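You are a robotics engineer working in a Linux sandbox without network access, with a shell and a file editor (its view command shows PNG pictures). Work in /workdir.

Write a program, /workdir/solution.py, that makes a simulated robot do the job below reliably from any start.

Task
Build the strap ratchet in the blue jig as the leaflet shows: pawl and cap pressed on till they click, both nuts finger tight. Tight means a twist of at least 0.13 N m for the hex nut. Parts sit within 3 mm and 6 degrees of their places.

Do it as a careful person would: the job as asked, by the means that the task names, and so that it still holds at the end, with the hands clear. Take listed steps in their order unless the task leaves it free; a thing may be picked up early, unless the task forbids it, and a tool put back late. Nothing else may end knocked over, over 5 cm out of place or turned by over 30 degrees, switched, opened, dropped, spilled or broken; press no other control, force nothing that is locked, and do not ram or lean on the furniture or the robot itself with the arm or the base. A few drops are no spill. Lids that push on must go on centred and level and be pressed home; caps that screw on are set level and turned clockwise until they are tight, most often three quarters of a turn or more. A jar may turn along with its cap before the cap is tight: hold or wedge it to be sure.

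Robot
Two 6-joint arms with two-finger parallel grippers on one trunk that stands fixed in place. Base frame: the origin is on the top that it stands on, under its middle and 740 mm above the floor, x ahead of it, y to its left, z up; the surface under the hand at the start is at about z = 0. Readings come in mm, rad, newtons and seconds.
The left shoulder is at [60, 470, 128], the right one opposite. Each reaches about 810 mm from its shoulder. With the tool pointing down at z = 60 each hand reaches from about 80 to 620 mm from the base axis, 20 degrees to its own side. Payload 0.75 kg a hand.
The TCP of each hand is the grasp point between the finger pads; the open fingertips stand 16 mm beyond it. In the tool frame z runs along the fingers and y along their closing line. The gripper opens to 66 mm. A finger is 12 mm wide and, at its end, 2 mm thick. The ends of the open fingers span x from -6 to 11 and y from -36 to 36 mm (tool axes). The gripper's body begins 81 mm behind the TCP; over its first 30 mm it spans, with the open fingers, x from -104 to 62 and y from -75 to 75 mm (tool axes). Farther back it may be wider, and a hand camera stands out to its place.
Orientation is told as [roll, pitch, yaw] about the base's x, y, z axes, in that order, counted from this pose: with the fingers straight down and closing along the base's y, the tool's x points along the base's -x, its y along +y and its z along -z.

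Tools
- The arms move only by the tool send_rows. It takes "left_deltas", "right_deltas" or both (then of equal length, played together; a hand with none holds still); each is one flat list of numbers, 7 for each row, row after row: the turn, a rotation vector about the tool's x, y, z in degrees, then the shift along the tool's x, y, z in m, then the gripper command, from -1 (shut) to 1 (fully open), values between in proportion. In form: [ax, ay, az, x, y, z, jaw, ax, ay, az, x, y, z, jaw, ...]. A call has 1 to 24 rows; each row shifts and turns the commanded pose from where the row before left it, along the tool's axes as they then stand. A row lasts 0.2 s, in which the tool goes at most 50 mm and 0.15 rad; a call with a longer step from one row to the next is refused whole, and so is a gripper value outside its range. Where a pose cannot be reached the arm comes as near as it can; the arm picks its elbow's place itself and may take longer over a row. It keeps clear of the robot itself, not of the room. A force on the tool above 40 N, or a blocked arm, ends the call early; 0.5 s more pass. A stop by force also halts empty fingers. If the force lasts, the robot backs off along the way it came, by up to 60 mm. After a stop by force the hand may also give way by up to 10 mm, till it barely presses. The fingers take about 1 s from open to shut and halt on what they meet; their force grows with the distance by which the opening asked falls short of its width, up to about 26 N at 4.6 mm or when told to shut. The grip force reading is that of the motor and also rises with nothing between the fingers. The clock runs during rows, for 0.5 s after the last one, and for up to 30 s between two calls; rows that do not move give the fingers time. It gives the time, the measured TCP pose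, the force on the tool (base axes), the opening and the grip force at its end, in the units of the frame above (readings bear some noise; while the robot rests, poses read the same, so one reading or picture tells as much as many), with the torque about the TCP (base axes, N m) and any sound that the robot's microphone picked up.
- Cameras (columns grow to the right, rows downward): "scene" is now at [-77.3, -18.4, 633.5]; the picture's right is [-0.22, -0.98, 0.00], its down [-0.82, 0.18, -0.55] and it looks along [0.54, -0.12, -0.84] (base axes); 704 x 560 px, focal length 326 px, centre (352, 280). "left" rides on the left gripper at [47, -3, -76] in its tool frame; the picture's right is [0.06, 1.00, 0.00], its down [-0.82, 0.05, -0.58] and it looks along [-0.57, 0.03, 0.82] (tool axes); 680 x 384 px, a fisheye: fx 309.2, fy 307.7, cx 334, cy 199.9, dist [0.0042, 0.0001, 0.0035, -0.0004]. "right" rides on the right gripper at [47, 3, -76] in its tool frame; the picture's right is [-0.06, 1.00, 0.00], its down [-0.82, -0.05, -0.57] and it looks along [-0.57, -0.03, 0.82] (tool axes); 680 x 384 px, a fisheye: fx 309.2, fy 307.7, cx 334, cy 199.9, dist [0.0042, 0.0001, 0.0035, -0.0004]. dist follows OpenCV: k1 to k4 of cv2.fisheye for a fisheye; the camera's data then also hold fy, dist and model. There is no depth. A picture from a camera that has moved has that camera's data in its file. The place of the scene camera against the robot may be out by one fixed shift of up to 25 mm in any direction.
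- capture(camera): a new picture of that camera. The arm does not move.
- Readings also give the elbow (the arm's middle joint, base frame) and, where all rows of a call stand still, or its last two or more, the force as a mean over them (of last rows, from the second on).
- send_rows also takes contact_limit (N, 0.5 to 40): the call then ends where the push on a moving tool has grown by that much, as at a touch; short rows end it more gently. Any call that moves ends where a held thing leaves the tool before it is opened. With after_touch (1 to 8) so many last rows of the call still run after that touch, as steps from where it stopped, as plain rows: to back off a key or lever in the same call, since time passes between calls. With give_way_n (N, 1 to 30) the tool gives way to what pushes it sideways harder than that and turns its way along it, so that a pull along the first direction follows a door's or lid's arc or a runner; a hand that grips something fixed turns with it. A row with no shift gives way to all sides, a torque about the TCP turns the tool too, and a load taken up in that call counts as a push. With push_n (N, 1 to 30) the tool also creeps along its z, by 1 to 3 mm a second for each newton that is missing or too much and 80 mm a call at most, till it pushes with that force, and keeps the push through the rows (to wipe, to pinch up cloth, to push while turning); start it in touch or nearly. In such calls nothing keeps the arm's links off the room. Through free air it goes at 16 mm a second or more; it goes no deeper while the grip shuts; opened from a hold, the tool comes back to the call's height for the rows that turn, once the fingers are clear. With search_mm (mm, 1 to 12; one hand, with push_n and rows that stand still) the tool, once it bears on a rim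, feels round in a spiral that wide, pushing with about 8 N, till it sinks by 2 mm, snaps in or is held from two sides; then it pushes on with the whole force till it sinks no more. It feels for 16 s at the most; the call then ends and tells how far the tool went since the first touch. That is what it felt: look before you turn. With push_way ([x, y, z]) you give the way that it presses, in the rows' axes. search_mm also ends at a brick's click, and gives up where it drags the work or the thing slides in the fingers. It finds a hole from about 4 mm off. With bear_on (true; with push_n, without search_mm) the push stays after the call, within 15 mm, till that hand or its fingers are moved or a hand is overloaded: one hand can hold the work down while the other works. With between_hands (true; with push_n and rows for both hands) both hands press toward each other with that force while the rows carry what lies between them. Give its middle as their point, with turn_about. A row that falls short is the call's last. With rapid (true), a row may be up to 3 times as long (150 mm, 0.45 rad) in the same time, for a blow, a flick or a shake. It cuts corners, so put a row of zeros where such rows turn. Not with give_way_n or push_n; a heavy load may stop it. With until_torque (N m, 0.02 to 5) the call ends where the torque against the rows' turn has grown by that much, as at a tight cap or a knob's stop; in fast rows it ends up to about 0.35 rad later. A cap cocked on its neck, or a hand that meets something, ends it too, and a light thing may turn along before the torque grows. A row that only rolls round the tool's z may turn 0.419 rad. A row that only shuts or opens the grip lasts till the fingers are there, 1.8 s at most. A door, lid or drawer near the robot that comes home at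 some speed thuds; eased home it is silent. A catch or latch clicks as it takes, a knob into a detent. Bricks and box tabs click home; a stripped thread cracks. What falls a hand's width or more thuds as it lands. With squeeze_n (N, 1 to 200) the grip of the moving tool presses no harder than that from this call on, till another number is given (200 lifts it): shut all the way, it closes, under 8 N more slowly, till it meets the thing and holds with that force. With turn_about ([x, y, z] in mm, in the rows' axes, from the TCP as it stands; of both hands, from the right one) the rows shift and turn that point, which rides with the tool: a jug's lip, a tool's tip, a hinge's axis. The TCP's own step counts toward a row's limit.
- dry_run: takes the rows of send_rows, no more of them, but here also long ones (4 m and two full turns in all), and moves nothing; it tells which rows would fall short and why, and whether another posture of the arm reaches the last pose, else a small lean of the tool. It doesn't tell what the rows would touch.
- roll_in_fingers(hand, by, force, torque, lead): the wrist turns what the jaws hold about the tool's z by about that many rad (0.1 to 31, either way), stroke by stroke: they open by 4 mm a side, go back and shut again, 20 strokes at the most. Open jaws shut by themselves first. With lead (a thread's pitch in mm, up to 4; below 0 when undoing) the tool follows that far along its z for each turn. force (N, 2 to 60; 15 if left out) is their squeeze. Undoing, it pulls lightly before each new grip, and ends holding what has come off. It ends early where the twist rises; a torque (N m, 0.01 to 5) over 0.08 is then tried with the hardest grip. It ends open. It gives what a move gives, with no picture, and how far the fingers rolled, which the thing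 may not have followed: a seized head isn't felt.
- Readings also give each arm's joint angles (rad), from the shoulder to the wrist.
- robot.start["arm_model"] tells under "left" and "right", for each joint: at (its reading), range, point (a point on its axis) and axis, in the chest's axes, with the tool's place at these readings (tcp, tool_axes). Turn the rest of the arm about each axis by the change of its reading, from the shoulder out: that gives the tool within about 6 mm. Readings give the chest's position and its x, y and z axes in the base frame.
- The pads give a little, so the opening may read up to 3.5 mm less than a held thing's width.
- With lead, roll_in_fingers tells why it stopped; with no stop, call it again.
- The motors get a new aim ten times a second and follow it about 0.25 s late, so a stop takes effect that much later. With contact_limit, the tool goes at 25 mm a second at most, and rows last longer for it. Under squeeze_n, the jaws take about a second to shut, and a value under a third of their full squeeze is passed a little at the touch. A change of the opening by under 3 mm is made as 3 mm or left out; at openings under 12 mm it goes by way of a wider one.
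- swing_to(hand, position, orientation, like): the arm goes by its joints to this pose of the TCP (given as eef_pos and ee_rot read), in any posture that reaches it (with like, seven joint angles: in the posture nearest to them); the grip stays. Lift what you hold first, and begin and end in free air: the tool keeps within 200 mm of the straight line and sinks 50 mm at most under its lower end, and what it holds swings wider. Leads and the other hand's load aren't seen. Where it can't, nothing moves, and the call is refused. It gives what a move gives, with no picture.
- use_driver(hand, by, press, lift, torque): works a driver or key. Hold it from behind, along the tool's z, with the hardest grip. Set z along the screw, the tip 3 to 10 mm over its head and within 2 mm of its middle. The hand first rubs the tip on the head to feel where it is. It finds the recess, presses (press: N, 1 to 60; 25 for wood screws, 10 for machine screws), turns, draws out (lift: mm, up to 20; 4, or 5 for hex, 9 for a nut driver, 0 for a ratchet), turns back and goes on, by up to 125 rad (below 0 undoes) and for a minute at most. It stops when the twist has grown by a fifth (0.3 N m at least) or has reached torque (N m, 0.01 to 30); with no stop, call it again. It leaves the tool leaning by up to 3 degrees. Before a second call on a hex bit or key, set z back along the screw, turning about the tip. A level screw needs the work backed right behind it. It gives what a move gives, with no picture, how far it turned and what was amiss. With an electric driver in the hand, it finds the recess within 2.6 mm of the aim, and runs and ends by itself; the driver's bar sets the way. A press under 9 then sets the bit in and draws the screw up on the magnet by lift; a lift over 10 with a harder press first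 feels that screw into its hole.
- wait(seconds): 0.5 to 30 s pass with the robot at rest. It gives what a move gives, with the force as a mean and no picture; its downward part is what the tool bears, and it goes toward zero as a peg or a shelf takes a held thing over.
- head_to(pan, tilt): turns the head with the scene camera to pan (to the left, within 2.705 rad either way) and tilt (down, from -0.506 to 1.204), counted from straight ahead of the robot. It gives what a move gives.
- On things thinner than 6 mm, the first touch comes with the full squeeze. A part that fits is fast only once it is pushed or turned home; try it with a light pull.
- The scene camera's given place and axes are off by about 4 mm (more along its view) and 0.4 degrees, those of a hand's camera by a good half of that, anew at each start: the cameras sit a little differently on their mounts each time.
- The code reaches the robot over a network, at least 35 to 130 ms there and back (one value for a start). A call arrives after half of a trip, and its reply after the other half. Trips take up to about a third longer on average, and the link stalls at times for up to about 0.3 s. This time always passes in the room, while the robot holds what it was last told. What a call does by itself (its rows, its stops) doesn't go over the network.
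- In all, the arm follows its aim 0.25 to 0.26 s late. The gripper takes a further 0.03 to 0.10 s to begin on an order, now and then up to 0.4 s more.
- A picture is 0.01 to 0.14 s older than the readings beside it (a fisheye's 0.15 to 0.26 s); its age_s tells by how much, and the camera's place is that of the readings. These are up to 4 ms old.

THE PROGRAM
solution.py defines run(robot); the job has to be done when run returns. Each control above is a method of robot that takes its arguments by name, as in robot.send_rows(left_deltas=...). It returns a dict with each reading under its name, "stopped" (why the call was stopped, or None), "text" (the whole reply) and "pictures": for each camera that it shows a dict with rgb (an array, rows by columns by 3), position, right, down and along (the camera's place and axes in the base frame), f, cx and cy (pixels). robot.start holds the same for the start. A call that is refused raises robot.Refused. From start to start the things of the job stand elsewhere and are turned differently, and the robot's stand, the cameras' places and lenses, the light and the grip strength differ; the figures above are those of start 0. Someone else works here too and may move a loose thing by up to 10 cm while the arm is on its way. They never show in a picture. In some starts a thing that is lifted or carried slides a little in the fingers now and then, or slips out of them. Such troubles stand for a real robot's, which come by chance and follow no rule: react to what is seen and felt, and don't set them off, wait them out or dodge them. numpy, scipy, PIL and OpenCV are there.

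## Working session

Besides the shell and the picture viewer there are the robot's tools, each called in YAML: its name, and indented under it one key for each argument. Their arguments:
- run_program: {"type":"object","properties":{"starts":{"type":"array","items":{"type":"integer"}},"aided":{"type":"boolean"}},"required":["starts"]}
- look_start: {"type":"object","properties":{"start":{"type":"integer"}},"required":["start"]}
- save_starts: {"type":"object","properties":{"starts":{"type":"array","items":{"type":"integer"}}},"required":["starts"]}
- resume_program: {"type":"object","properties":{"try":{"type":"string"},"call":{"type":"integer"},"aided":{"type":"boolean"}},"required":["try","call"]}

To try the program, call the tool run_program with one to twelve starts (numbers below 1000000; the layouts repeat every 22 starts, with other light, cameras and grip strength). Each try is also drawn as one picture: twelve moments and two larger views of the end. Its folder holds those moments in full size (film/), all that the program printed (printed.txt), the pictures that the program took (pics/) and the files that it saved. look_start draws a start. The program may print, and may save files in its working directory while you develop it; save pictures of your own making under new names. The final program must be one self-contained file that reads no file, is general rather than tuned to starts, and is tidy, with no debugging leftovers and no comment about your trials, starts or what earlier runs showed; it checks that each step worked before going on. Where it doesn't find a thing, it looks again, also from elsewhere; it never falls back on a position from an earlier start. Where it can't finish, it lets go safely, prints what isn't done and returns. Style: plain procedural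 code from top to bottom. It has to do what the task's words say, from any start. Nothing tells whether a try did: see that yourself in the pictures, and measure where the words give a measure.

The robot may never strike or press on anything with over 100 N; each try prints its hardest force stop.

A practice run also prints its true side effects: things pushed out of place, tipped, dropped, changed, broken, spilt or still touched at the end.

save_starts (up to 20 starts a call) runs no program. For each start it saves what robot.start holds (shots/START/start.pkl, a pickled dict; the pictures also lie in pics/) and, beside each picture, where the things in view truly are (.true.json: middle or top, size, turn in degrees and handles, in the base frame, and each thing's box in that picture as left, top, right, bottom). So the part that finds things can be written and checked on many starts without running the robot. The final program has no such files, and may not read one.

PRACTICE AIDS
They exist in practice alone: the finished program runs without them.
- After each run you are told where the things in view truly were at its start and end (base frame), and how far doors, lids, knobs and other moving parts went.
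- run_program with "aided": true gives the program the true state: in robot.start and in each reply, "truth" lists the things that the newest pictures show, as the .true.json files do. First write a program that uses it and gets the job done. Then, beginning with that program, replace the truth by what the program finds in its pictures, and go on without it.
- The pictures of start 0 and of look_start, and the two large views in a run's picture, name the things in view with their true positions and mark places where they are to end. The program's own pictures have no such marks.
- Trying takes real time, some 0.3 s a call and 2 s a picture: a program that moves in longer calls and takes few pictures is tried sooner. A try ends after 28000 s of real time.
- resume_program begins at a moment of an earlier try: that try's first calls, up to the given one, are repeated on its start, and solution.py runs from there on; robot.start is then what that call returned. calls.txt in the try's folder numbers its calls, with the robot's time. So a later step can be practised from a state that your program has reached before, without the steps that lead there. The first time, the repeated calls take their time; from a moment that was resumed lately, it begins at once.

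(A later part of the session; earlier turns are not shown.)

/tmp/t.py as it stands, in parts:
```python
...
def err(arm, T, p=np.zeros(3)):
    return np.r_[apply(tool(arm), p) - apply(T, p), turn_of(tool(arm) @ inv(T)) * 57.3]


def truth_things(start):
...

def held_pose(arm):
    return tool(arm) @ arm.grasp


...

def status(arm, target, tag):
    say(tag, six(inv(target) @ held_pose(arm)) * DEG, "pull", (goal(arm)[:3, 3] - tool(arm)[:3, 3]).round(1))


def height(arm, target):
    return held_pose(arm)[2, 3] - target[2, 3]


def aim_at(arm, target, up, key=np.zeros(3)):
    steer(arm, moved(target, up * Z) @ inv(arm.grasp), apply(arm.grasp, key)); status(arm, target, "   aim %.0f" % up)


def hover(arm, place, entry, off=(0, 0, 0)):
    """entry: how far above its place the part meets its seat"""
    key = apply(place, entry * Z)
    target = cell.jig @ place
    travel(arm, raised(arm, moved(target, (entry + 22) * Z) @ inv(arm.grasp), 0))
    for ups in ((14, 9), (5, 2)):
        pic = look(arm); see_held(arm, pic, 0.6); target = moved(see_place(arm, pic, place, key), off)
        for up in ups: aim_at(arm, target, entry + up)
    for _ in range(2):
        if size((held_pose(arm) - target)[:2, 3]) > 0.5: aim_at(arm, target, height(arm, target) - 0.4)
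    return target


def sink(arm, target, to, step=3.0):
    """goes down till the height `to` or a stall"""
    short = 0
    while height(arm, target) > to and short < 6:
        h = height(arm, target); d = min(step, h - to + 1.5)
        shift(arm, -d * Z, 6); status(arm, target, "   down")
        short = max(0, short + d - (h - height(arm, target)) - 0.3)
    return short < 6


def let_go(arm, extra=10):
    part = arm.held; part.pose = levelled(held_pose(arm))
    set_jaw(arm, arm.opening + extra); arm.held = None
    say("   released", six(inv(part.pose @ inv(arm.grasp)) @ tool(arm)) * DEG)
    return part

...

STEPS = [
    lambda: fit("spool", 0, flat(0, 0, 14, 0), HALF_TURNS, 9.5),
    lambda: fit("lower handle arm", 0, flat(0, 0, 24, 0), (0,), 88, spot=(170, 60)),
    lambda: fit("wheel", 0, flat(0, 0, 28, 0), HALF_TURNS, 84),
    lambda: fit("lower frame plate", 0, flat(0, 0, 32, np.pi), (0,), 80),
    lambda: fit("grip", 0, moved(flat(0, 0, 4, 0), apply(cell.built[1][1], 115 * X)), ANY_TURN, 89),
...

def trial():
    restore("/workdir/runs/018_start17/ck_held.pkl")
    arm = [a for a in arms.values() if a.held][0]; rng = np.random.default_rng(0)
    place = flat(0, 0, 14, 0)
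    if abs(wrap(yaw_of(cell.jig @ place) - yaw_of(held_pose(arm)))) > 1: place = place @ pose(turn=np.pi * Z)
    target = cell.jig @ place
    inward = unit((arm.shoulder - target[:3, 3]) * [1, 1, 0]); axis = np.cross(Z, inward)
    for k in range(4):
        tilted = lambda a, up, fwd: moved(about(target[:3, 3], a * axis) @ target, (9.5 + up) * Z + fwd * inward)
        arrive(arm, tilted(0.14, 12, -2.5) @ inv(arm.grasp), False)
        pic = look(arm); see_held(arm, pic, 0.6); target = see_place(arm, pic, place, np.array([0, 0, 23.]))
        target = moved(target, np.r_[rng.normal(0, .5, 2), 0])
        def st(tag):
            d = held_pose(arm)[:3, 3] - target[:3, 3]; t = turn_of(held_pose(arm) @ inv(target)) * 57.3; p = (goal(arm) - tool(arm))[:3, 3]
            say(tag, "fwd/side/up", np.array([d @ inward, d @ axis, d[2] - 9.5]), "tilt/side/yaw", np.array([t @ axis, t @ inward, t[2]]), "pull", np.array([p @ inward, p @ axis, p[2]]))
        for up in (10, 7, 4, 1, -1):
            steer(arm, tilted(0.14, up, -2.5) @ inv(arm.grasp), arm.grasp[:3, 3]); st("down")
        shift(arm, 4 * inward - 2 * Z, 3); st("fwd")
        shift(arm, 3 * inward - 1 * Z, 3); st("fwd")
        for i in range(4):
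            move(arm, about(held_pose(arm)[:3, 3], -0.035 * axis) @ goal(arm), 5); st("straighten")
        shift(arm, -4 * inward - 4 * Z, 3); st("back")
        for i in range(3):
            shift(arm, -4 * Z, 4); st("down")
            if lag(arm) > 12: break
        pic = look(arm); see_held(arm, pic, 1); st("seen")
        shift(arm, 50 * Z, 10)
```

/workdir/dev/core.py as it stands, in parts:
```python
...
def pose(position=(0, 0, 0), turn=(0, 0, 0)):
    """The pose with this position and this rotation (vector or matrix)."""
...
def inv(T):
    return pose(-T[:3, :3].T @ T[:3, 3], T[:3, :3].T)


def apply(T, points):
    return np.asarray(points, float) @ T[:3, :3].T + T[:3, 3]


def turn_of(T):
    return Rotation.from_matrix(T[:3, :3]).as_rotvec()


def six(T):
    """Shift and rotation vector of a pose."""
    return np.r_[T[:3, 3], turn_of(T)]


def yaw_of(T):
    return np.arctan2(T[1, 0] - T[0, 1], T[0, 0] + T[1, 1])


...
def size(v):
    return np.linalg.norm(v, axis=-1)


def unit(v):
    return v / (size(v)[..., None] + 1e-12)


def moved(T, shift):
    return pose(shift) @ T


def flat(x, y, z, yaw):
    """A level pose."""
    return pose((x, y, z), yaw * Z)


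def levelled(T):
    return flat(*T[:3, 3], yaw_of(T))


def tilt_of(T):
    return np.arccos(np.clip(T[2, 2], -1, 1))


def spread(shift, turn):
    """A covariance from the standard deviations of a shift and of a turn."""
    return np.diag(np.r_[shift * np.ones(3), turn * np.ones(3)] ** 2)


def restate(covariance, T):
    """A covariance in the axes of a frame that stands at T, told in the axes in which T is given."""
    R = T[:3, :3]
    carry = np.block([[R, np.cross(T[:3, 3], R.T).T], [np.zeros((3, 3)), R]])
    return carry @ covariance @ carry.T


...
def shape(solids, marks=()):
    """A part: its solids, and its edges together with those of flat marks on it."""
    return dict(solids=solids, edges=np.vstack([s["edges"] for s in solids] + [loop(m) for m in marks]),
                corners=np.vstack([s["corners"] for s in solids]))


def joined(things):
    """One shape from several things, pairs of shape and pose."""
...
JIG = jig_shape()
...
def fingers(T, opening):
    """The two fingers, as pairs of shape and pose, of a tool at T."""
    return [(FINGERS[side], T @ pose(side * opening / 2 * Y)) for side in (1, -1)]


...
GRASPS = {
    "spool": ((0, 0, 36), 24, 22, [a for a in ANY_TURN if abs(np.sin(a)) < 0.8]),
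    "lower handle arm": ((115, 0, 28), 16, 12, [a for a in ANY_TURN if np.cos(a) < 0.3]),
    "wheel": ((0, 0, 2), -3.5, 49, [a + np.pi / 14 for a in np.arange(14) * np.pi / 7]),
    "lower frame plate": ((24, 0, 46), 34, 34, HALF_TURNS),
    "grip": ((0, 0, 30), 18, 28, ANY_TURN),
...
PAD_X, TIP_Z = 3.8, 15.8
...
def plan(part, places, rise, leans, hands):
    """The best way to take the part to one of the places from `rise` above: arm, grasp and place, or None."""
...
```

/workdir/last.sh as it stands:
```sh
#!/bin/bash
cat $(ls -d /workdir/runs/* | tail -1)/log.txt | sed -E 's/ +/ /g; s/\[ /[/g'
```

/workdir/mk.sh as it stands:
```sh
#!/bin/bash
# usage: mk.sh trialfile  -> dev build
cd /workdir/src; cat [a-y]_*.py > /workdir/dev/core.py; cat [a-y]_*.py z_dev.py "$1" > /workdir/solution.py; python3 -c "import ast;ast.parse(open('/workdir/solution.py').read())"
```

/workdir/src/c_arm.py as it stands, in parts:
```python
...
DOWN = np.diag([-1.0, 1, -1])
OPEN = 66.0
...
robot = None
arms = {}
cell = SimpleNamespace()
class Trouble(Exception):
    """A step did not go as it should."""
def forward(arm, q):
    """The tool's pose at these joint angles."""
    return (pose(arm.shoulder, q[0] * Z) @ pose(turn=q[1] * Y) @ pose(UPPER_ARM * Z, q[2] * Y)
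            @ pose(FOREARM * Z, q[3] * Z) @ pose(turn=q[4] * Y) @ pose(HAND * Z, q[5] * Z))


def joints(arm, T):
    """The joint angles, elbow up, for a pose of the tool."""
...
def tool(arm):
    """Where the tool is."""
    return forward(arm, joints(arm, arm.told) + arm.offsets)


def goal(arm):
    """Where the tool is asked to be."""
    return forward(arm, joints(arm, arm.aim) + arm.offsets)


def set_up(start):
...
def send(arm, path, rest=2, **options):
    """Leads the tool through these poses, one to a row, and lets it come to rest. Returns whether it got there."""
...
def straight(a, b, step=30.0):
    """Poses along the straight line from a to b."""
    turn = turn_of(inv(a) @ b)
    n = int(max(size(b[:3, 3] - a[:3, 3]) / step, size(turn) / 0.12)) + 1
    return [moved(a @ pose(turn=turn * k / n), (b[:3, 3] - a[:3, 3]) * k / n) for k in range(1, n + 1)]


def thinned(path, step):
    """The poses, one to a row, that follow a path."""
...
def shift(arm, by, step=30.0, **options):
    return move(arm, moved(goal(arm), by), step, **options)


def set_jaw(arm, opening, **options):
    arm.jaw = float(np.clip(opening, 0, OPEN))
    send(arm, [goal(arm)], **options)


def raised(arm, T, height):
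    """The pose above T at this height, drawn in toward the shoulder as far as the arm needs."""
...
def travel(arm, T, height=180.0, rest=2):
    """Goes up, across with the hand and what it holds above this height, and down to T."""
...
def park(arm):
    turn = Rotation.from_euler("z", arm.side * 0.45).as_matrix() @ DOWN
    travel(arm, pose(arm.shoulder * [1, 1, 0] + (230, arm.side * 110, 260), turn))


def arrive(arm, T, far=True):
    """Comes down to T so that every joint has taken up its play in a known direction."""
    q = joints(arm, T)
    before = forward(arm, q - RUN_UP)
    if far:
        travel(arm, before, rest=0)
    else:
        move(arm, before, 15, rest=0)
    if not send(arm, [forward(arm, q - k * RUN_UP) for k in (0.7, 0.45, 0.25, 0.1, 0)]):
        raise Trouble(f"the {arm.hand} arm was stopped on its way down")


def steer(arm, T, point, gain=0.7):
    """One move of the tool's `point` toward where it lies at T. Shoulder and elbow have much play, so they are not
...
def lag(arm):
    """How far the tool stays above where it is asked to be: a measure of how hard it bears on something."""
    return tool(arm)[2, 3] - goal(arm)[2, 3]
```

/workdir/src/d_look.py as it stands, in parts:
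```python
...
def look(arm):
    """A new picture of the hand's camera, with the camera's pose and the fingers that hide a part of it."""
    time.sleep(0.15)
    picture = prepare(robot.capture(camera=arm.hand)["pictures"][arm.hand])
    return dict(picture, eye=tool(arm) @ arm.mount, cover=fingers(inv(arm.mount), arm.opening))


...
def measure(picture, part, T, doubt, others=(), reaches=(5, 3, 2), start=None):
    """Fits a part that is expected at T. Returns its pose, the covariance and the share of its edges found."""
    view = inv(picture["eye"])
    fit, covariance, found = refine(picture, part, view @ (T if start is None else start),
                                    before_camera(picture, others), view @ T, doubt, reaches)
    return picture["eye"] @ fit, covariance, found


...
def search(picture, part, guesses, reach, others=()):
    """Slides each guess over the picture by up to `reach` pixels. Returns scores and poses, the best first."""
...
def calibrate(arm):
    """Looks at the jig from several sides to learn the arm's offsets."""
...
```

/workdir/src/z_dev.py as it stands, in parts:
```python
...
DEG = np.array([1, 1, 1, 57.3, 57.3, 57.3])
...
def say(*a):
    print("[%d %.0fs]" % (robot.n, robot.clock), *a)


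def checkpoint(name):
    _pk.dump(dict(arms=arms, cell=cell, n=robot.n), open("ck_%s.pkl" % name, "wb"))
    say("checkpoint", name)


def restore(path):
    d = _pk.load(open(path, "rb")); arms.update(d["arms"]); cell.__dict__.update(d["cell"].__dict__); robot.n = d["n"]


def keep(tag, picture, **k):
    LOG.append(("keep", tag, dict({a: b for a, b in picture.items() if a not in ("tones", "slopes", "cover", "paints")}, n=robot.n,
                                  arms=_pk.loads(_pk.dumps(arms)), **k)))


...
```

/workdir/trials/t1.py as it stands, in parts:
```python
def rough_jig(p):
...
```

```bash
cd /workdir; python3 - <<'E'
s=open('src/c_arm.py').read()
s=s.replace('''def arrive(arm, T, far=True):''','''def rise(arm, by, step=12.0):
    """Goes straight up from where the tool is, with the play of the joints taken up beforehand."""
    now = tool(arm)
    slack = np.array([0, -7e-5 * size((now[:3, 3] - arm.shoulder)[:2]), -0.012, 0, 0.003, 0])
    path = [forward(arm, joints(arm, raised(arm, now, now[2, 3] + z)) + slack) for z in np.linspace(0, by, 12)]
    if not send(arm, straight(goal(arm), path[0]) + thinned(path, step)):
        raise Trouble(f"the {arm.hand} arm was stopped on its way up")


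def arrive(arm, T, far=True):''')
open('src/c_arm.py','w').write(s)
E
cat > src/g_hand.py <<'E'


# ---------------------------------------------------------------- taking and setting down

def held_pose(arm):
    return tool(arm) @ arm.grasp


def about(point, turn):
    """The motion that turns things round this point."""
    return pose(point, turn) @ pose(-point)


def see_part(picture, part, reach=30):
    """Measures a loose part anew. Returns the share of its edges found."""
    others = [(p.shape, p.pose) for p in cell.loose if p is not part]
    guesses = search(picture, part.shape, [part.pose @ pose(turn=a * Z) for a in (0, -0.06, 0.06)], reach, others)
    fits = [measure(picture, part.shape, part.pose, spread([8, 8, 1.5], [0.005, 0.005, 0.3]), others, (7, 5, 3, 2),
                    levelled(T)) for _, T in guesses[:2]]
    T, _, found = max(fits, key=lambda fit: fit[2])
    say("seen", part.name, "found %.2f" % found, six(inv(part.pose) @ T) * DEG); keep("seen " + part.name, picture, T=T, name=part.name)  #D
    part.pose = levelled(T)
    return found


def see_held(arm, picture):
    """Measures how the part sits in the fingers. Returns the share of its edges found."""
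    T, pads, others = held_pose(arm), inv(arm.grasp) @ pose((PAD_X, 0, 10)), [(cell.assembly, cell.jig)]
    doubt = restate(spread([1.5, 0.7, 1.5], [0.02, 0.05, 0.04]), pads)
    best = measure(picture, arm.held.shape, T, doubt, others, (8, 5, 3, 2))
    if best[2] < 0.75:
        wide = restate(spread([3, 1, 3], [0.08, 0.15, 0.1]), pads)
        guesses = [T @ pads @ pose((0, 0, z), (a, b, 0)) @ inv(pads)
                   for z in (0, -4) for a in (0, -0.08, 0.08) for b in (0, -0.08, 0.08, -0.16, 0.16)]
        fits = [measure(picture, arm.held.shape, T, wide, others, (8, 5, 3, 2), guess) for guess in guesses]
        best = max(fits + [best], key=lambda fit: fit[2] + 0.05 * (fit is best))
    say("  held found %.2f" % best[2], six(inv(T @ pads) @ best[0] @ pads) * DEG, "sd", np.sqrt(np.diag(best[1])) * DEG, "w", arm.opening); keep("hand " + arm.held.name, picture, T=best[0], name=arm.held.name)  #D
    arm.grasp = inv(tool(arm)) @ best[0]
    return best[2]


def see_jig(arm, picture, key):
    """The jig's pose in this picture, made level about the point `key` in the jig's axes."""
    others = [(arm.held.shape, held_pose(arm))] if arm.held else []
    T, _, found = measure(picture, cell.assembly, cell.jig, restate(spread(1.5, 0.005), pose(key)), others, (6, 4, 2))
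    J = moved(levelled(T), apply(T, key) - apply(levelled(T), key))
    say("  jig found %.2f" % found, six(inv(cell.jig) @ J) * DEG); keep("jig", picture, T=T, shape=cell.assembly)  #D
    return J


def take(arm, part, G):
    width, point = GRASPS[part.name][2], np.array([PAD_X, 0, 10])
    arm.jaw = OPEN
    travel(arm, raised(arm, moved(part.pose @ G, max(55, part.shape["corners"][:, 2].max() - G[2, 3] + 35) * Z), 0))
    see_part(look(arm), part)
    T = part.pose @ G
    arm.jaw = min(width + 14, OPEN)
    arrive(arm, moved(T, 8 * Z), False)
    for _ in range(6):
        off = apply(tool(arm), point) - apply(T, point)
        say("   ", err(arm, T, point), "lag %.1f" % lag(arm))  #D
        if off[2] < 1.3 and (size(off[:2]) < 1.2 or off[2] < -0.5) or lag(arm) > 10:
            break
        steer(arm, moved(T, np.clip(off[2] - 4, 0, 5) * Z), point)
    set_jaw(arm, 0)
    arm.grasp, arm.held = inv(tool(arm)) @ part.pose, part
    arm.grasp = moved(arm.grasp, -apply(arm.grasp, GRASPS[part.name][0])[1] * Y)
    cell.loose.remove(part)
    say("closed", arm.opening, cell.reply[arm.hand + "_gripper_force"], err(arm, T, point))  #D
    rise(arm, 35)
    see_held(arm, look(arm))


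def above(arm, target):
    """How far the held part is above its target."""
    return held_pose(arm)[2, 3] - target[2, 3]


def lead(arm, target, up, gain=0.7):
    """One move of the held part toward the place `up` above its target."""
    steer(arm, moved(target, up * Z) @ inv(arm.grasp), arm.grasp[:3, 3], gain)
    status(arm, target, "   lead %.0f" % up)  #D


def sink(arm, target, to, step=4.0, bear=10.0):
    """Lowers the held part till it is `to` above its target or bears on something. Returns whether it got there."""
    while above(arm, target) > to:
        if lag(arm) > bear:
            return False
        shift(arm, -min(step, above(arm, target) - to + 2) * Z, 8)
        status(arm, target, "   down")  #D
    return True


def let_go(arm, extra=10):
    part, arm.held = arm.held, None
    part.pose = levelled(held_pose(arm))
    set_jaw(arm, arm.opening + extra)
    return part
E
python3 - <<'E'
s=open('/workdir/trials/lib.py').read()
i=s.index('def held_pose'); 
s=s[:i]+'''def status(arm, target, tag):
    say(tag, six(inv(target) @ held_pose(arm)) * DEG, "pull", (goal(arm)[:3, 3] - tool(arm)[:3, 3]).round(1))


def hover(arm, place, entry, far=True):
    """entry: how far above its place the part meets its seat"""
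    key = apply(place, entry * Z)
    target = cell.jig @ place
    arrive(arm, moved(target, (entry + 12) * Z) @ inv(arm.grasp), far); status(arm, target, "arrived")
    for ups in ((12, 8), (5, 2.5)):
        pic = look(arm); see_held(arm, pic); target = see_jig(arm, pic, key) @ place
        for up in ups: lead(arm, target, entry + up)
    for _ in range(2):
        if size((held_pose(arm) - target)[:2, 3]) > 0.9 and above(arm, target) > entry: lead(arm, target, above(arm, target) - 0.4)
    return target


def tip_in(arm, place, far=True):
    inward = unit((arm.shoulder - cell.jig[:3, 3]) * [1, 1, 0])
    tilted = place @ pose(turn=0.08 * np.cross(Z, inward) @ (cell.jig @ place)[:3, :3])
    back = moved(tilted, -2 * inward @ cell.jig[:3, :3])
    target = hover(arm, back, 9.5, far)
    for k in range(7):
        forward_ = min(max(k - 1, 0) * 1.0, 2.7)
        lead(arm, moved(target, forward_ * inward), above(arm, target) - np.clip(8 - lag(arm), 0.5, 3))
        if above(arm, target) < 5.5: break
    return moved(target, 2 * inward) @ inv(back) @ moved(place, back[:3, 3] - place[:3, 3])


def see_built(arm, part, place):
    """measures the part on the assembly"""
    top = max(part.shape["corners"][:, 2].max() + place[2, 3] + 25, 150)
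    rise(arm, top - tool(arm)[2, 3]); set_jaw(arm, OPEN)
    pic = look(arm)
    J, _, f0 = measure(pic, cell.assembly, cell.jig, spread(1.2, 0.004), [(part.shape, cell.jig @ place)], (6, 4, 2))
    F, cov, found = measure(pic, part.shape, J @ place, spread([0.7, 0.7, 2], [0.004, 0.004, 0.04]), [(cell.assembly, J)], (6, 4, 2))
    say("built", part.name, "found %.2f %.2f" % (f0, found), six(inv(J @ place) @ F) * DEG, "sd", np.sqrt(np.diag(cov)) * DEG); keep("built " + part.name, pic, T=F, name=part.name)
    U = levelled(inv(J) @ F); U[2, 3] = place[2, 3]
    cell.built.append((part.shape, U)); cell.assembly = joined([(JIG, np.eye(4))] + cell.built)


LEANS = (0, .17, -.17, .35, -.35, .52, -.52)


def use(arm):
    for other in arms.values():
        if other is not arm and tool(other)[1, 3] * other.side < 560: park(other)


def relay(part, spot):
    arm, G, P = plan(part, [flat(*spot, 0, yaw_of(part.pose) + a) for a in (0, 0.3, -0.3)], 25, LEANS, arms.values())
    say("relay", part.name, arm.hand, "tilt %.0f" % (180 - 57.3 * tilt_of(G)))
    use(arm); take(arm, part, G)
    arrive(arm, moved(P, 10 * Z) @ inv(arm.grasp)); lead(arm, P, 5); sink(arm, P, -3)
    let_go(arm); part.pose[2, 3] = 0; cell.loose.append(part)
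    rise(arm, 110)


def fetch(name, k, place, turns, entry, leans=LEANS, spot=None):
    part = [p for p in cell.loose if p.name == name][k]
    places = [cell.jig @ place @ pose(turn=a * Z) for a in turns]
    if spot: relay(part, spot)
    arm, G, P = plan(part, places, entry + 22, leans, arms.values())
    say("=====", name, arm.hand, "tilt %.0f" % (180 - 57.3 * tilt_of(G)), "turn %.0f" % (57.3 * yaw_of(G @ pose(turn=DOWN))), joints(arm, P @ G))
    use(arm); take(arm, part, G)
    return arm, inv(cell.jig) @ P


def fit(name, k, place, turns, entry, **kw):
    arm, place = fetch(name, k, place, turns, entry, **kw)
    cell.place = place; checkpoint("held_" + name.replace(" ", "_") + str(len(cell.built)))
    put(arm, place, entry)


def put(arm, place, entry):
    name = arm.held.name
    target = tip_in(arm, place) if name == "spool" else hover(arm, place, entry)
    if not sink(arm, target, entry - 5):
        see_held(arm, look(arm)); status(arm, target, "stalled"); cell.target = target; checkpoint("stall"); raise Trouble("stalled")
    sink(arm, target, 12, 25); sink(arm, target, -4)
    see_held(arm, look(arm)); status(arm, target, "end")
    if above(arm, target) > (5 if name == "spool" else 2.5):
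        cell.target = target; checkpoint("stall"); raise Trouble("stalled low")
    see_built(arm, let_go(arm), place); checkpoint("built_" + name.replace(" ", "_") + str(len(cell.built)))


'''+s[s.index('STEPS = ['):]
open('/workdir/trials/lib.py','w').write(s)
E
cat > trials/t6.py <<'E'


def trial():
    set_up(robot.start)
    for arm in arms.values(): park(arm)
    p = robot.capture(camera="scene")["pictures"]["scene"]
    cell.jig = cell.jig_guess = rough_jig(p); cell.sightings = []
    for arm in arms.values():
        calibrate(arm)
        say(arm.hand, len(cell.sightings), "offsets", arm.offsets * 57.3, "mount", six(inv(arm.told_mount) @ arm.mount) * DEG, "vs tips", six(inv(arm.tip_mount) @ arm.mount) * DEG, "jig", six(cell.jig) * DEG)
        park(arm)
    for hand, q, seen, w in cell.sightings:
        print(hand, six(inv(forward(arms[hand], q + arms[hand].offsets) @ arms[hand].mount @ seen) @ cell.jig) * DEG)
    truth_things(17)
    checkpoint("cal")
    for step in STEPS: step()
E
python3 - <<'E'
s=open('/workdir/trials/t1.py').read(); s=s[:s.index('def trial')]
open('/workdir/trials/lib.py','a').write(s)
E
cat trials/lib.py trials/t6.py > /tmp/t.py; ./mk.sh /tmp/t.py
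```

```text
(no output)
```

run_program:
  starts: [17]

```text
start 17: the program ran to its end; ended at 107 s after 54 calls; force stops 0; side effects: rt spool is still touched; picture: runs/023_start17/film.png
truly, at the start (base frame, mm): slotted spool middle [438.0, -43.0, 49.0], turned -127.0 degrees; lower handle arm middle [404.0, 322.0, 67.0], turned -81.0 degrees; toothed wheel middle [350.0, -240.0, 23.0], turned -90.0 degrees; lower frame plate middle [331.0, 306.0, 59.0], turned -81.0 degrees; spacer sleeve middle [260.0, 35.0, 27.0], turned 105.0 degrees; handle grip middle [177.0, -396.0, 35.0], turned -3.0 degrees; upper frame plate middle [257.0, 295.0, 28.0], turned -81.0 degrees; toothed wheel middle [350.0, -340.0, 23.0], turned -90.0 degrees; upper handle arm middle [182.0, 289.0, 23.0], turned -81.0 degrees; locking pawl middle [563.0, -358.0, 7.0], turned 120.0 degrees; spool cap middle [176.0, -323.0, 7.0], turned -126.0 degrees; hex nut middle [265.0, -264.0, 15.0], turned -56.0 degrees; hex nut middle [451.0, 8.0, 6.0], turned 116.0 degrees; plate rest middle [296.0, 304.0, 11.0], turned -81.0 degrees; ratchet parts board middle [350.0, -300.0, 14.0], turned -90.0 degrees; leaflet middle [630.0, -64.0, 133.0], turned -90.0 degrees
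truly, at the end (base frame, mm): slotted spool middle [346.0, -10.0, 71.0], turned -87.0 degrees; lower handle arm middle [404.0, 322.0, 67.0], turned -81.0 degrees; toothed wheel middle [350.0, -240.0, 23.0], turned -90.0 degrees; lower frame plate middle [331.0, 306.0, 59.0], turned -81.0 degrees; spacer sleeve middle [260.0, 35.0, 27.0], turned 105.0 degrees; handle grip middle [177.0, -396.0, 35.0], turned -3.0 degrees; upper frame plate middle [257.0, 295.0, 28.0], turned -81.0 degrees; toothed wheel middle [350.0, -340.0, 23.0], turned -90.0 degrees; upper handle arm middle [182.0, 289.0, 23.0], turned -81.0 degrees; locking pawl middle [563.0, -358.0, 7.0], turned 120.0 degrees; spool cap middle [176.0, -323.0, 7.0], turned -126.0 degrees; hex nut middle [265.0, -264.0, 15.0], turned -56.0 degrees; hex nut middle [451.0, 8.0, 6.0], turned 116.0 degrees; leaflet middle [630.0, -64.0, 133.0], turned -90.0 degrees; ratchet parts board middle [350.0, -300.0, 14.0], turned -90.0 degrees; plate rest middle [296.0, 304.0, 11.0], turned -81.0 degrees
                                                                  ^^^^^^^^^^^^^^^^^^^^^^^^
<run_path>.Trouble: stalled

[54 107s] end wall 101 cpu 12
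```

```bash
/workdir/last.sh
```

```text
[15 33s] left 6 offsets [-0.11 0.34 -0.27 2.6 0.5 -1.45] mount [0.84 -3.24 -4.22 -0.1 0.12 -0.18] vs tips [0.11 0.09 0.22 -0.1 0.07 0.02] jig [355.26 5.16 0.56 0. 0. -89.62]
[28 65s] right 12 offsets [0.45 0.15 -0.08 -0.73 -0.88 -0.35] mount [-1.37 0.62 4.76 -0. -0.02 0.03] vs tips [0.04 0.01 0.03 -0. 0.01 0. ] jig [351.35 2.4 0.43 -0. -0. -90.52]
left [-0.26 0.28 0.14 0.16 0.17 0.03]
left [-0.6 -0.18 -0.05 0.21 -0.02 0.06]
left [-0.1 -0.2 0.08 0.22 0.08 0.05]
left [1.26 0.11 -0.43 -0.18 -0.05 -0.08]
left [1.04 0.04 -0.07 -0.23 0.11 0.02]
left [0.22 -0.11 0.11 0.1 0.15 0. ]
right [0.12 -0.34 -0.23 -0.04 0.24 -0.07]
right [-0.16 -0.11 -0.55 0.08 -0.09 0.06]
right [-0.53 -0.51 -0.47 -0.18 0.08 0.15]
right [-0.29 0.23 0.27 0.02 0.11 -0.06]
right [0.09 0.93 0.81 -0.23 -0.19 -0.35]
right [-0.18 0.09 0.12 -0.04 -0.06 0.1 ]
[29 72s] checkpoint cal
[29 72s] ===== spool right tilt 20 turn 165 [0.98 0.76 1.17 0.14 0.88 -0.39]
[31 78s] seen spool found 0.93 [-3.24 -0.57 -1.46 -0.12 0.11 -1.05]
[33 81s] [1.47 1.55 16.11 0.51 -0.58 0.07] lag 8.1
[34 82s] [0.25 0.55 4.36 0.04 0.08 -0.04] lag 7.4
[35 84s] [0.13 0.97 0.56 0.08 0.03 0.08] lag 7.6
[36 85s] closed 21.2 26.6 [-0.11 0.56 -0.76 0.12 0.34 -0.07]
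[38 87s] held found 0.79 [0.7 0.04 -0.85 -0.21 -0.15 -0.04] sd [0.24 0.1 0.37 0.09 0.23 0.22] w 21.2
[38 87s] checkpoint held_spool0
[40 93s] arrived [-2.61 1.64 25.73 0.22 0.21 -0.07] pull [-0.4 -0.7 -4.4]
[41 93s] held found 0.95 [0.22 0.07 -0.78 -0.14 -0.13 -0.26] sd [0.18 0.07 0.29 0.07 0.21 0.19] w 21.2
[41 93s] jig found 0.91 [0.7 -0.69 0.27 0. 0. 0.04]
[42 94s] lead 22 [-1.76 1.4 20.92 0.03 -0.07 0.32] pull [-0.6 -0.8 -3.9]
[43 96s] lead 18 [-0.98 0.62 18. 0.01 -0.07 -0.16] pull [-0.4 -0.4 -4.4]
[44 96s] held found 0.95 [-0. -0. -0.05 -0.01 0.09 0.02] sd [0.18 0.07 0.29 0.07 0.21 0.19] w 21.2
[44 96s] jig found 0.89 [1.04 -0.72 0.26 0. 0. 0.09]
[45 97s] lead 14 [-1.64 0.97 14.69 -0.03 -0.15 -0.22] pull [-0.8 -1.1 -4.7]
[46 98s] lead 12 [-1.15 -0.31 12.35 -0.06 -0.14 0.3 ] pull [0.2 -1.3 -5.1]
[47 100s] lead 9 [-1.68 0.29 10.09 -0.03 -0.03 0.19] pull [0. -2.2 -5.8]
[48 101s] lead 8 [-2.11 0.94 10.04 0.08 0.29 0.07] pull [-0.5 -3.1 -8. ]
[49 102s] lead 10 [-2.98 1.71 9.76 0.18 0.62 -0.1 ] pull [-1.5 -4.5 -9.8]
[50 103s] lead 10 [-3.37 1.89 9.33 0.18 0.56 -0.33] pull [-2.5 -6.2 -11.4]
[51 105s] lead 9 [-1.84 1.71 8.52 0.05 0.06 0.29] pull [-3.4 -6.8 -12.8]
[52 106s] lead 8 [-0.67 1.42 8.33 0.11 -0.19 -0.14] pull [-4.2 -6.8 -14.5]
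[53 107s] lead 8 [1.56 0.35 6.92 0.07 -0.36 -0.14] pull [-4. -5.1 -14.1]
[54 107s] held found 0.86 [0.29 0.05 -2.14 0.35 -12.43 -1.2 ] sd [0.15 0.06 0.46 0.05 0.14 0.16] w 21.2
[54 107s] stalled [-2.33 1.39 9.06 6.5 15.33 0.98] pull [-4. -5.1 -14.1]
[54 107s] checkpoint stall
Traceback (most recent call last):
 File "solution.py", line 1005, in run
 trial()
 ~~~~~^^
 File "solution.py", line 1161, in trial
 for step in STEPS: step()
 ~~~~^^
 File "solution.py", line 1124, in <lambda>
 lambda: fit("spool", 0, flat(0, 0, 14, 0), HALF_TURNS, 9.5),
 ~~~^^^^^^^^^^^^^^^^^^^^^^^^^^^^^^^^^^^^^^^^^^^^^^^^
 File "solution.py", line 1108, in fit
 put(arm, place, entry)
 ~~~^^^^^^^^^^^^^^^^^^^
 File "solution.py", line 1115, in put
 see_held(arm, look(arm)); status(arm, target, "stalled"); cell.target = target; checkpoint("stall"); raise Trouble("stalled")
 ^^^^^^^^^^^^^^^^^^^^^^^^
<run_path>.Trouble: stalled

[54 107s] end wall 101 cpu 12
```

```bash
cd /workdir; cat > trials/t5.py <<'E'


def trial():
    restore("/workdir/runs/023_start17/ck_held_spool0.pkl")
    arm = [a for a in arms.values() if a.held][0]; rng = np.random.default_rng(0); place = cell.place
    inward = unit((arm.shoulder - cell.jig[:3, 3]) * [1, 1, 0]); axis = np.cross(Z, inward); tilt = 0.13
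    def st(tag):
        d = held_pose(arm)[:3, 3] - target[:3, 3]; t = turn_of(held_pose(arm) @ inv(target)) * 57.3; p = (goal(arm) - tool(arm))[:3, 3]
        say(tag, "fwd/side/up", np.array([d @ inward, d @ axis, d[2] - 9.5]).round(1), "tilt/side/yaw", np.array([t @ axis, t @ inward, t[2]]).round(1), "pull", np.array([p @ inward, p @ axis, p[2]]).round(1))
    tilted = lambda a, up, fwd: moved(about(target[:3, 3], a * axis) @ target, (9.5 + up) * Z + fwd * inward) @ inv(arm.grasp)
    for k in range(4):
        target = cell.jig @ place
        arrive(arm, tilted(tilt, 12, -1.5), k == 0)
        for ups in ((12, 8), (5, 3)):
            pic = look(arm); see_held(arm, pic); target = see_jig(arm, pic, 23 * Z) @ place
            for up in ups: steer(arm, tilted(tilt, up, -1.5), arm.grasp[:3, 3])
            st("hover")
        for _ in range(3):
            if above(arm, target) - 9.5 < 1.3 or lag(arm) > 8: break
            steer(arm, tilted(tilt, 0.8, -1.5), arm.grasp[:3, 3]); st("dip")
        shift(arm, 2.5 * Z, rest=0)
        for _ in range(2):
            steer(arm, tilted(tilt, above(arm, target) - 9.5, 0.7), arm.grasp[:3, 3], 1.0); st("fwd")
            if (held_pose(arm) - target)[:3, 3] @ inward > -0.6: break
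        for i in range(6):
            shift(arm, -3 * Z); st("down")
            if lag(arm) > 9 or above(arm, target) < 3: break
        pic = look(arm); see_held(arm, pic); st("seen")
        rise(arm, 30); st("risen")
E
cat trials/lib.py trials/t5.py > /tmp/t.py; ./mk.sh /tmp/t.py
```

```text
(no output)
```

resume_program:
  try: "023_start17"
  call: 38

```text
start 17: the program ran to its end; ended at 161 s after 64 calls; force stops 0; side effects: rt spool is still touched; picture: runs/024_start17/film.png
truly, at the start (base frame, mm): slotted spool middle [438.0, -43.0, 49.0], turned -127.0 degrees; lower handle arm middle [404.0, 322.0, 67.0], turned -81.0 degrees; toothed wheel middle [350.0, -240.0, 23.0], turned -90.0 degrees; lower frame plate middle [331.0, 306.0, 59.0], turned -81.0 degrees; spacer sleeve middle [260.0, 35.0, 27.0], turned 105.0 degrees; handle grip middle [177.0, -396.0, 35.0], turned -3.0 degrees; upper frame plate middle [257.0, 295.0, 28.0], turned -81.0 degrees; toothed wheel middle [350.0, -340.0, 23.0], turned -90.0 degrees; upper handle arm middle [182.0, 289.0, 23.0], turned -81.0 degrees; locking pawl middle [563.0, -358.0, 7.0], turned 120.0 degrees; spool cap middle [176.0, -323.0, 7.0], turned -126.0 degrees; hex nut middle [265.0, -264.0, 15.0], turned -56.0 degrees; hex nut middle [451.0, 8.0, 6.0], turned 116.0 degrees; plate rest middle [296.0, 304.0, 11.0], turned -81.0 degrees; ratchet parts board middle [350.0, -300.0, 14.0], turned -90.0 degrees; leaflet middle [630.0, -64.0, 133.0], turned -90.0 degrees
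truly, at the end (base frame, mm): slotted spool middle [347.0, -5.0, 98.0], turned -89.0 degrees; lower handle arm middle [404.0, 322.0, 67.0], turned -81.0 degrees; toothed wheel middle [350.0, -240.0, 23.0], turned -90.0 degrees; lower frame plate middle [331.0, 306.0, 59.0], turned -81.0 degrees; spacer sleeve middle [260.0, 35.0, 27.0], turned 105.0 degrees; handle grip middle [177.0, -396.0, 35.0], turned -3.0 degrees; upper frame plate middle [257.0, 295.0, 28.0], turned -81.0 degrees; toothed wheel middle [350.0, -340.0, 23.0], turned -90.0 degrees; upper handle arm middle [182.0, 289.0, 23.0], turned -81.0 degrees; spool cap middle [176.0, -323.0, 7.0], turned -126.0 degrees; hex nut middle [265.0, -264.0, 15.0], turned -56.0 degrees; hex nut middle [451.0, 8.0, 6.0], turned 116.0 degrees; leaflet middle [630.0, -64.0, 133.0], turned -90.0 degrees; ratchet parts board middle [350.0, -300.0, 14.0], turned -90.0 degrees; plate rest middle [296.0, 304.0, 11.0], turned -81.0 degrees
pull [ 1.7  1.1 -6.5]
[102 161s] risen fwd/side/up [ 0.5  0.  24.6] tilt/side/yaw [ 6.5 -0.1 -0.1] pull [-4.2  0.4 24.1]
[102 161s] end wall 84 cpu 2
```

```bash
/workdir/last.sh | grep -v "jig found"
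```

```text
[41 93s] held found 0.96 [0.22 0.06 -0.84 -0.14 -0.15 -0.21] sd [0.18 0.07 0.3 0.07 0.22 0.2 ] w 21.2
[43 96s] hover fwd/side/up [-2. -0.9 8.9] tilt/side/yaw [7.4 -0. -0. ] pull [0.9 0.7 -4.3]
[44 96s] held found 0.95 [-0.01 -0. -0.06 0.01 0.13 0.01] sd [0.18 0.07 0.29 0.07 0.21 0.2 ] w 21.2
[46 98s] hover fwd/side/up [-1.7 -0.8 2.9] tilt/side/yaw [7.3 -0.1 -0.1] pull [1.2 1.7 -4.1]
[47 100s] dip fwd/side/up [-1.6 -0.2 1.3] tilt/side/yaw [7.4 -0. -0.1] pull [1.2 1.6 -4.6]
[49 102s] fwd fwd/side/up [0.8 -0.1 -1.5] tilt/side/yaw [6.9 -0. -0. ] pull [1.8 1.6 -3.4]
[50 103s] down fwd/side/up [0.7 0.2 -2.6] tilt/side/yaw [7. 0.1 -0.1] pull [1.8 1.4 -5.4]
[51 104s] down fwd/side/up [0.3 0.4 -4.9] tilt/side/yaw [7.2 0.1 0. ] pull [2.1 1.2 -6. ]
[52 105s] down fwd/side/up [-0.1 0.3 -6.6] tilt/side/yaw [7.3 0. 0. ] pull [2.4 1.2 -7.3]
[53 105s] held found 0.88 [0.21 0.03 -0. -0.06 0.65 -0.11] sd [0.25 0.09 0.34 0.09 0.27 0.19] w 21.2
[53 105s] seen fwd/side/up [0.4 0.5 -6.7] tilt/side/yaw [6.7 0.2 0.1] pull [2.4 1.2 -7.3]
[54 108s] risen fwd/side/up [1.7 -0.4 24.1] tilt/side/yaw [6.7 0.2 0.3] pull [-5.2 1. 24.8]
[57 111s] held found 0.95 [-0.21 -0.01 0.1 -0.03 -0.4 0.06] sd [0.18 0.07 0.3 0.07 0.21 0.19] w 21.2
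[59 114s] hover fwd/side/up [-2. -0.1 8.8] tilt/side/yaw [7.4 -0. -0.2] pull [1.4 -0.4 -4. ]
[60 114s] held found 0.93 [-0. -0.01 -0.11 0.02 0.07 -0. ] sd [0.18 0.07 0.29 0.08 0.22 0.2 ] w 21.2
[62 116s] hover fwd/side/up [-1.1 -0.1 3. ] tilt/side/yaw [7.4 0. -0.3] pull [1.1 -0.2 -4.1]
[63 118s] dip fwd/side/up [-1.3 -1.1 0.7] tilt/side/yaw [7.4 -0.1 0.4] pull [1.1 0.8 -4. ]
[65 120s] fwd fwd/side/up [0.3 -0.5 -1. ] tilt/side/yaw [7.1 -0. 0.4] pull [2.2 1.2 -3.9]
[66 121s] down fwd/side/up [0.7 0. -2.6] tilt/side/yaw [7. 0.1 0.5] pull [1.8 0.7 -5.3]
[67 122s] down fwd/side/up [0.3 0.2 -5.3] tilt/side/yaw [7.2 0.1 0.4] pull [2.2 0.6 -5.6]
[68 123s] down fwd/side/up [-0.1 0.3 -6.6] tilt/side/yaw [7.4 0.1 0.3] pull [2.3 0.5 -7.3]
[69 123s] held found 0.89 [0.32 0.02 0.06 -0.08 0.79 0.02] sd [0.26 0.1 0.35 0.1 0.28 0.18] w 21.2
[69 123s] seen fwd/side/up [0.6 0.4 -6.8] tilt/side/yaw [6.6 0.3 0.3] pull [2.3 0.5 -7.3]
[70 126s] risen fwd/side/up [1.1 0.1 25. ] tilt/side/yaw [6.7 0.6 0.3] pull [-4.4 0.6 23.9]
[73 129s] held found 0.95 [-0.31 -0.01 -0.05 0. -0.44 -0.02] sd [0.19 0.07 0.3 0.08 0.23 0.18] w 21.2
[75 131s] hover fwd/side/up [-1.6 0.2 7.8] tilt/side/yaw [7.2 0.1 -0.1] pull [0.9 0.2 -3.4]
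[76 131s] held found 0.93 [0.02 0. 0.03 -0.01 -0.07 -0.07] sd [0.18 0.07 0.3 0.08 0.23 0.19] w 21.2
[78 134s] hover fwd/side/up [-2.3 0.1 3.2] tilt/side/yaw [7.3 0.1 -0.2] pull [1.7 0. -3.7]
[79 135s] dip fwd/side/up [-1.5 -0.9 1.3] tilt/side/yaw [7.4 -0.1 0.3] pull [1.5 0.9 -4.1]
[81 137s] fwd fwd/side/up [0.7 0.2 -3.1] tilt/side/yaw [7.3 -0.1 0.2] pull [2. 0.6 -1.5]
[82 139s] down fwd/side/up [0.4 0.1 -4.2] tilt/side/yaw [7.5 -0.1 0.2] pull [2.2 0.7 -3.4]
[83 140s] down fwd/side/up [0.2 0.2 -5.2] tilt/side/yaw [7.6 -0.1 0.1] pull [2.4 0.6 -5.4]
[84 141s] down fwd/side/up [-0.2 0.1 -6.6] tilt/side/yaw [7.7 -0.1 0. ] pull [2.6 0.8 -7.1]
[85 141s] held found 0.88 [0.33 0.02 0.06 0. 0.89 0.03] sd [0.27 0.1 0.36 0.1 0.28 0.18] w 21.2
[85 141s] seen fwd/side/up [0.5 0.2 -6.8] tilt/side/yaw [6.9 0.2 -0. ] pull [2.6 0.8 -7.1]
[86 143s] risen fwd/side/up [0.5 0.1 23.7] tilt/side/yaw [6.9 0.3 -0. ] pull [-3.9 0.3 25.1]
[89 146s] held found 0.95 [-0.37 -0.02 0.03 0.03 -0.49 -0.02] sd [0.19 0.07 0.3 0.08 0.23 0.18] w 21.2
[91 149s] hover fwd/side/up [-1.9 -0.4 8.6] tilt/side/yaw [7.4 0.1 -0.2] pull [1.4 0.2 -5.2]
[92 149s] held found 0.93 [-0.01 -0. -0.1 0. 0.08 0.01] sd [0.19 0.07 0.29 0.08 0.23 0.18] w 21.2
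[94 152s] hover fwd/side/up [-0.9 -1.4 2. ] tilt/side/yaw [7.3 0.1 0.4] pull [0.6 1.8 -3.5]
[95 153s] dip fwd/side/up [-0.4 -0.2 -0.2] tilt/side/yaw [7. 0.1 0.2] pull [-0.1 1.7 -2.4]
[97 155s] fwd fwd/side/up [0.5 -0.1 -3.5] tilt/side/yaw [7.2 -0.3 -0.2] pull [0.9 1.5 -0.8]
[98 156s] down fwd/side/up [0.1 0. -4. ] tilt/side/yaw [7.3 -0.3 -0.2] pull [1.2 1.4 -3.3]
[99 158s] down fwd/side/up [-0.4 0.4 -5.9] tilt/side/yaw [7.4 -0.3 -0.2] pull [1.5 1. -4.4]
[100 159s] down fwd/side/up [-0.6 0.2 -6.8] tilt/side/yaw [7.5 -0.4 -0.3] pull [1.7 1.1 -6.5]
[101 159s] held found 0.87 [0.19 0.01 -0.03 -0.02 0.99 0.03] sd [0.27 0.1 0.33 0.1 0.29 0.18] w 21.2
[101 159s] seen fwd/side/up [0.1 0.4 -6.9] tilt/side/yaw [6.6 -0.2 -0.3] pull [1.7 1.1 -6.5]
[102 161s] risen fwd/side/up [0.5 0. 24.6] tilt/side/yaw [6.5 -0.1 -0.1] pull [-4.2 0.4 24.1]
[102 161s] end wall 84 cpu 2
```

```bash
cd /workdir; python3 - <<'E'
s=open('/workdir/trials/lib.py').read()
i=s.index('def tip_in'); j=s.index('def see_built')
s=s[:i]+'''def tip_in(arm, place, far=True):
    inward = unit((arm.shoulder - cell.jig[:3, 3]) * [1, 1, 0])
    tilt = 0.13 * np.cross(Z, inward)
    aslant = moved(place @ pose(turn=tilt @ (cell.jig @ place)[:3, :3]), -1.5 * inward @ cell.jig[:3, :3])
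    start = hover(arm, aslant, 10, far)
    target = start @ inv(aslant) @ place
    for _ in range(3):
        if above(arm, start) > 10.8 and lag(arm) < 8: lead(arm, start, 10.3)
    shift(arm, 2.5 * Z, rest=0)
    for _ in range(2):
        if (held_pose(arm) - target)[:3, 3] @ inward < -0.6: lead(arm, moved(start, 2.2 * inward), above(arm, start), 1.0)
    if sink(arm, target, 4.5, 3, 9):
        q = joints(arm, about(held_pose(arm)[:3, 3], -tilt) @ goal(arm)) + [0, 0, -0.012, 0, 0.005, 0]
        send(arm, [forward(arm, joints(arm, goal(arm)) + [0, 0, -0.012, 0, 0.005, 0])], 0)
        send(arm, thinned([goal(arm), forward(arm, q)], 1) if 0 else [forward(arm, k) for k in np.linspace(joints(arm, goal(arm)), q, 6)]); status(arm, target, "straight")
    return target


'''+s[j:]
open('/workdir/trials/lib.py','w').write(s)
E
cat > trials/t5.py <<'E'


def trial():
    restore("/workdir/runs/023_start17/ck_held_spool0.pkl")
    arm = [a for a in arms.values() if a.held][0]
    put(arm, cell.place, 9.5)
    for step in STEPS[1:]: step()
E
cat trials/lib.py trials/t5.py > /tmp/t.py; ./mk.sh /tmp/t.py
```

```text
(no output)
```

resume_program:
  try: "023_start17"
  call: 38

```text
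start 17: the program ran to its end; ended at 133 s after 30 calls; force stops 1, the hardest at 43 N; side effects: rt arm low is still touched; picture: runs/025_start17/film.png
truly, at the start (base frame, mm): slotted spool middle [438.0, -43.0, 49.0], turned -127.0 degrees; lower handle arm middle [404.0, 322.0, 67.0], turned -81.0 degrees; toothed wheel middle [350.0, -240.0, 23.0], turned -90.0 degrees; lower frame plate middle [331.0, 306.0, 59.0], turned -81.0 degrees; spacer sleeve middle [260.0, 35.0, 27.0], turned 105.0 degrees; handle grip middle [177.0, -396.0, 35.0], turned -3.0 degrees; upper frame plate middle [257.0, 295.0, 28.0], turned -81.0 degrees; toothed wheel middle [350.0, -340.0, 23.0], turned -90.0 degrees; upper handle arm middle [182.0, 289.0, 23.0], turned -81.0 degrees; locking pawl middle [563.0, -358.0, 7.0], turned 120.0 degrees; spool cap middle [176.0, -323.0, 7.0], turned -126.0 degrees; hex nut middle [265.0, -264.0, 15.0], turned -56.0 degrees; hex nut middle [451.0, 8.0, 6.0], turned 116.0 degrees; plate rest middle [296.0, 304.0, 11.0], turned -81.0 degrees; ratchet parts board middle [350.0, -300.0, 14.0], turned -90.0 degrees; leaflet middle [630.0, -64.0, 133.0], turned -90.0 degrees
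truly, at the end (base frame, mm): slotted spool middle [350.0, 0.0, 65.0], turned -88.0 degrees; lower handle arm middle [394.0, 305.0, 74.0], turned -68.0 degrees; toothed wheel middle [350.0, -240.0, 23.0], turned -90.0 degrees; lower frame plate middle [331.0, 306.0, 59.0], turned -81.0 degrees; spacer sleeve middle [260.0, 35.0, 27.0], turned 105.0 degrees; handle grip middle [177.0, -396.0, 35.0], turned -3.0 degrees; upper frame plate middle [257.0, 295.0, 28.0], turned -81.0 degrees; toothed wheel middle [350.0, -340.0, 23.0], turned -90.0 degrees; upper handle arm middle [182.0, 289.0, 23.0], turned -81.0 degrees; locking pawl middle [563.0, -358.0, 7.0], turned 120.0 degrees; spool cap middle [176.0, -323.0, 7.0], turned -126.0 degrees; hex nut middle [265.0, -264.0, 15.0], turned -56.0 degrees; hex nut middle [451.0, 8.0, 6.0], turned 116.0 degrees; plate rest middle [296.0, 304.0, 11.0], turned -81.0 degrees; leaflet middle [630.0, -64.0, 133.0], turned -90.0 degrees; ratchet parts board middle [350.0, -300.0, 14.0], turned -90.0 degrees
 Trouble(f"the {arm.hand} arm was stopped on its way down")
<run_path>.Trouble: the left arm was stopped on its way down

[68 133s] end wall 45 cpu 2
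```

```bash
/workdir/last.sh | grep -v "jig found" | cut -c1-130 | tail -n +10
```

```text
[50 103s] down [0.25 -0.43 7.99 3.6 5.7 0.4 ] pull [1.6 -0.9 -2.4]
[51 104s] down [-0.01 0.15 6.5 3.73 5.79 0.48] pull [1.1 -1.1 -3.9]
[52 105s] down [-0.16 0.59 3.59 3.64 5.87 0.58] pull [0.6 -1.2 -4. ]
[54 108s] straight [0.44 0.47 1.88 -0.14 -0.21 0.42] pull [1.9 1.3 1.6]
[55 110s] down [0.12 0.34 0.88 -0.17 -0.32 0.42] pull [2. 0.9 -1.4]
[56 111s] down [-0.08 0.24 0.88 -0.17 -0.32 0.42] pull [2.1 0.7 -5.4]
[57 112s] down [-1.36 0.65 1.26 -0.11 0.08 0.33] pull [1.7 -0.3 -9.8]
[58 113s] down [-3.91 1.4 1.55 0.18 0.72 0.25] pull [1.1 -2.4 -14.1]
[59 113s] held found 0.93 [0.83 0.06 -0.42 -0.29 8.32 -0.42] sd [0.28 0.1 0.27 0.11 0.33 0.19] w 21.2
[59 113s] end [1. -0.02 2.41 -2.14 -7.27 0.75] pull [1.1 -2.4 -14.1]
[63 120s] built spool found 0.89 0.90 [0.46 0.07 -0.19 0.03 0.09 1.13] sd [0.34 0.18 0.41 0.11 0.19 0.31]
[63 120s] checkpoint built_spool1
[63 120s] relay lower handle arm left tilt -0
[66 130s] seen lower handle arm found 0.97 [-3.72 2.42 -0.19 0.14 -0.12 -0.94]
 !! 68 send_rows stopped in row 2 (left hand): the force on the tool passed its limit at 43 N (the readings are from after the sto
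Traceback (most recent call last):
 File "solution.py", line 1005, in run
 trial()
 ~~~~~^^
 File "solution.py", line 1158, in trial
 for step in STEPS[1:]: step()
 ~~~~^^
 File "solution.py", line 1131, in <lambda>
 lambda: fit("lower handle arm", 0, flat(0, 0, 24, 0), (0,), 88, spot=(170, 60)),
 ~~~^^^^^^^^^^^^^^^^^^^^^^^^^^^^^^^^^^^^^^^^^^^^^^^^^^^^^^^^^^^^^^^^^^^^
 File "solution.py", line 1112, in fit
 arm, place = fetch(name, k, place, turns, entry, **kw)
 ~~~~~^^^^^^^^^^^^^^^^^^^^^^^^^^^^^^^^^^^^
 File "solution.py", line 1104, in fetch
 if spot: relay(part, spot)
 ~~~~~^^^^^^^^^^^^
 File "solution.py", line 1095, in relay
 use(arm); take(arm, part, G)
 ~~~~^^^^^^^^^^^^^^
 File "solution.py", line 911, in take
 arrive(arm, moved(T, 8 * Z), False)
 ~~~~~~^^^^^^^^^^^^^^^^^^^^^^^^^^^^^
 File "solution.py", line 618, in arrive
 raise Trouble(f"the {arm.hand} arm was stopped on its way down")
<run_path>.Trouble: the left arm was stopped on its way down

[68 133s] end wall 45 cpu 2
```

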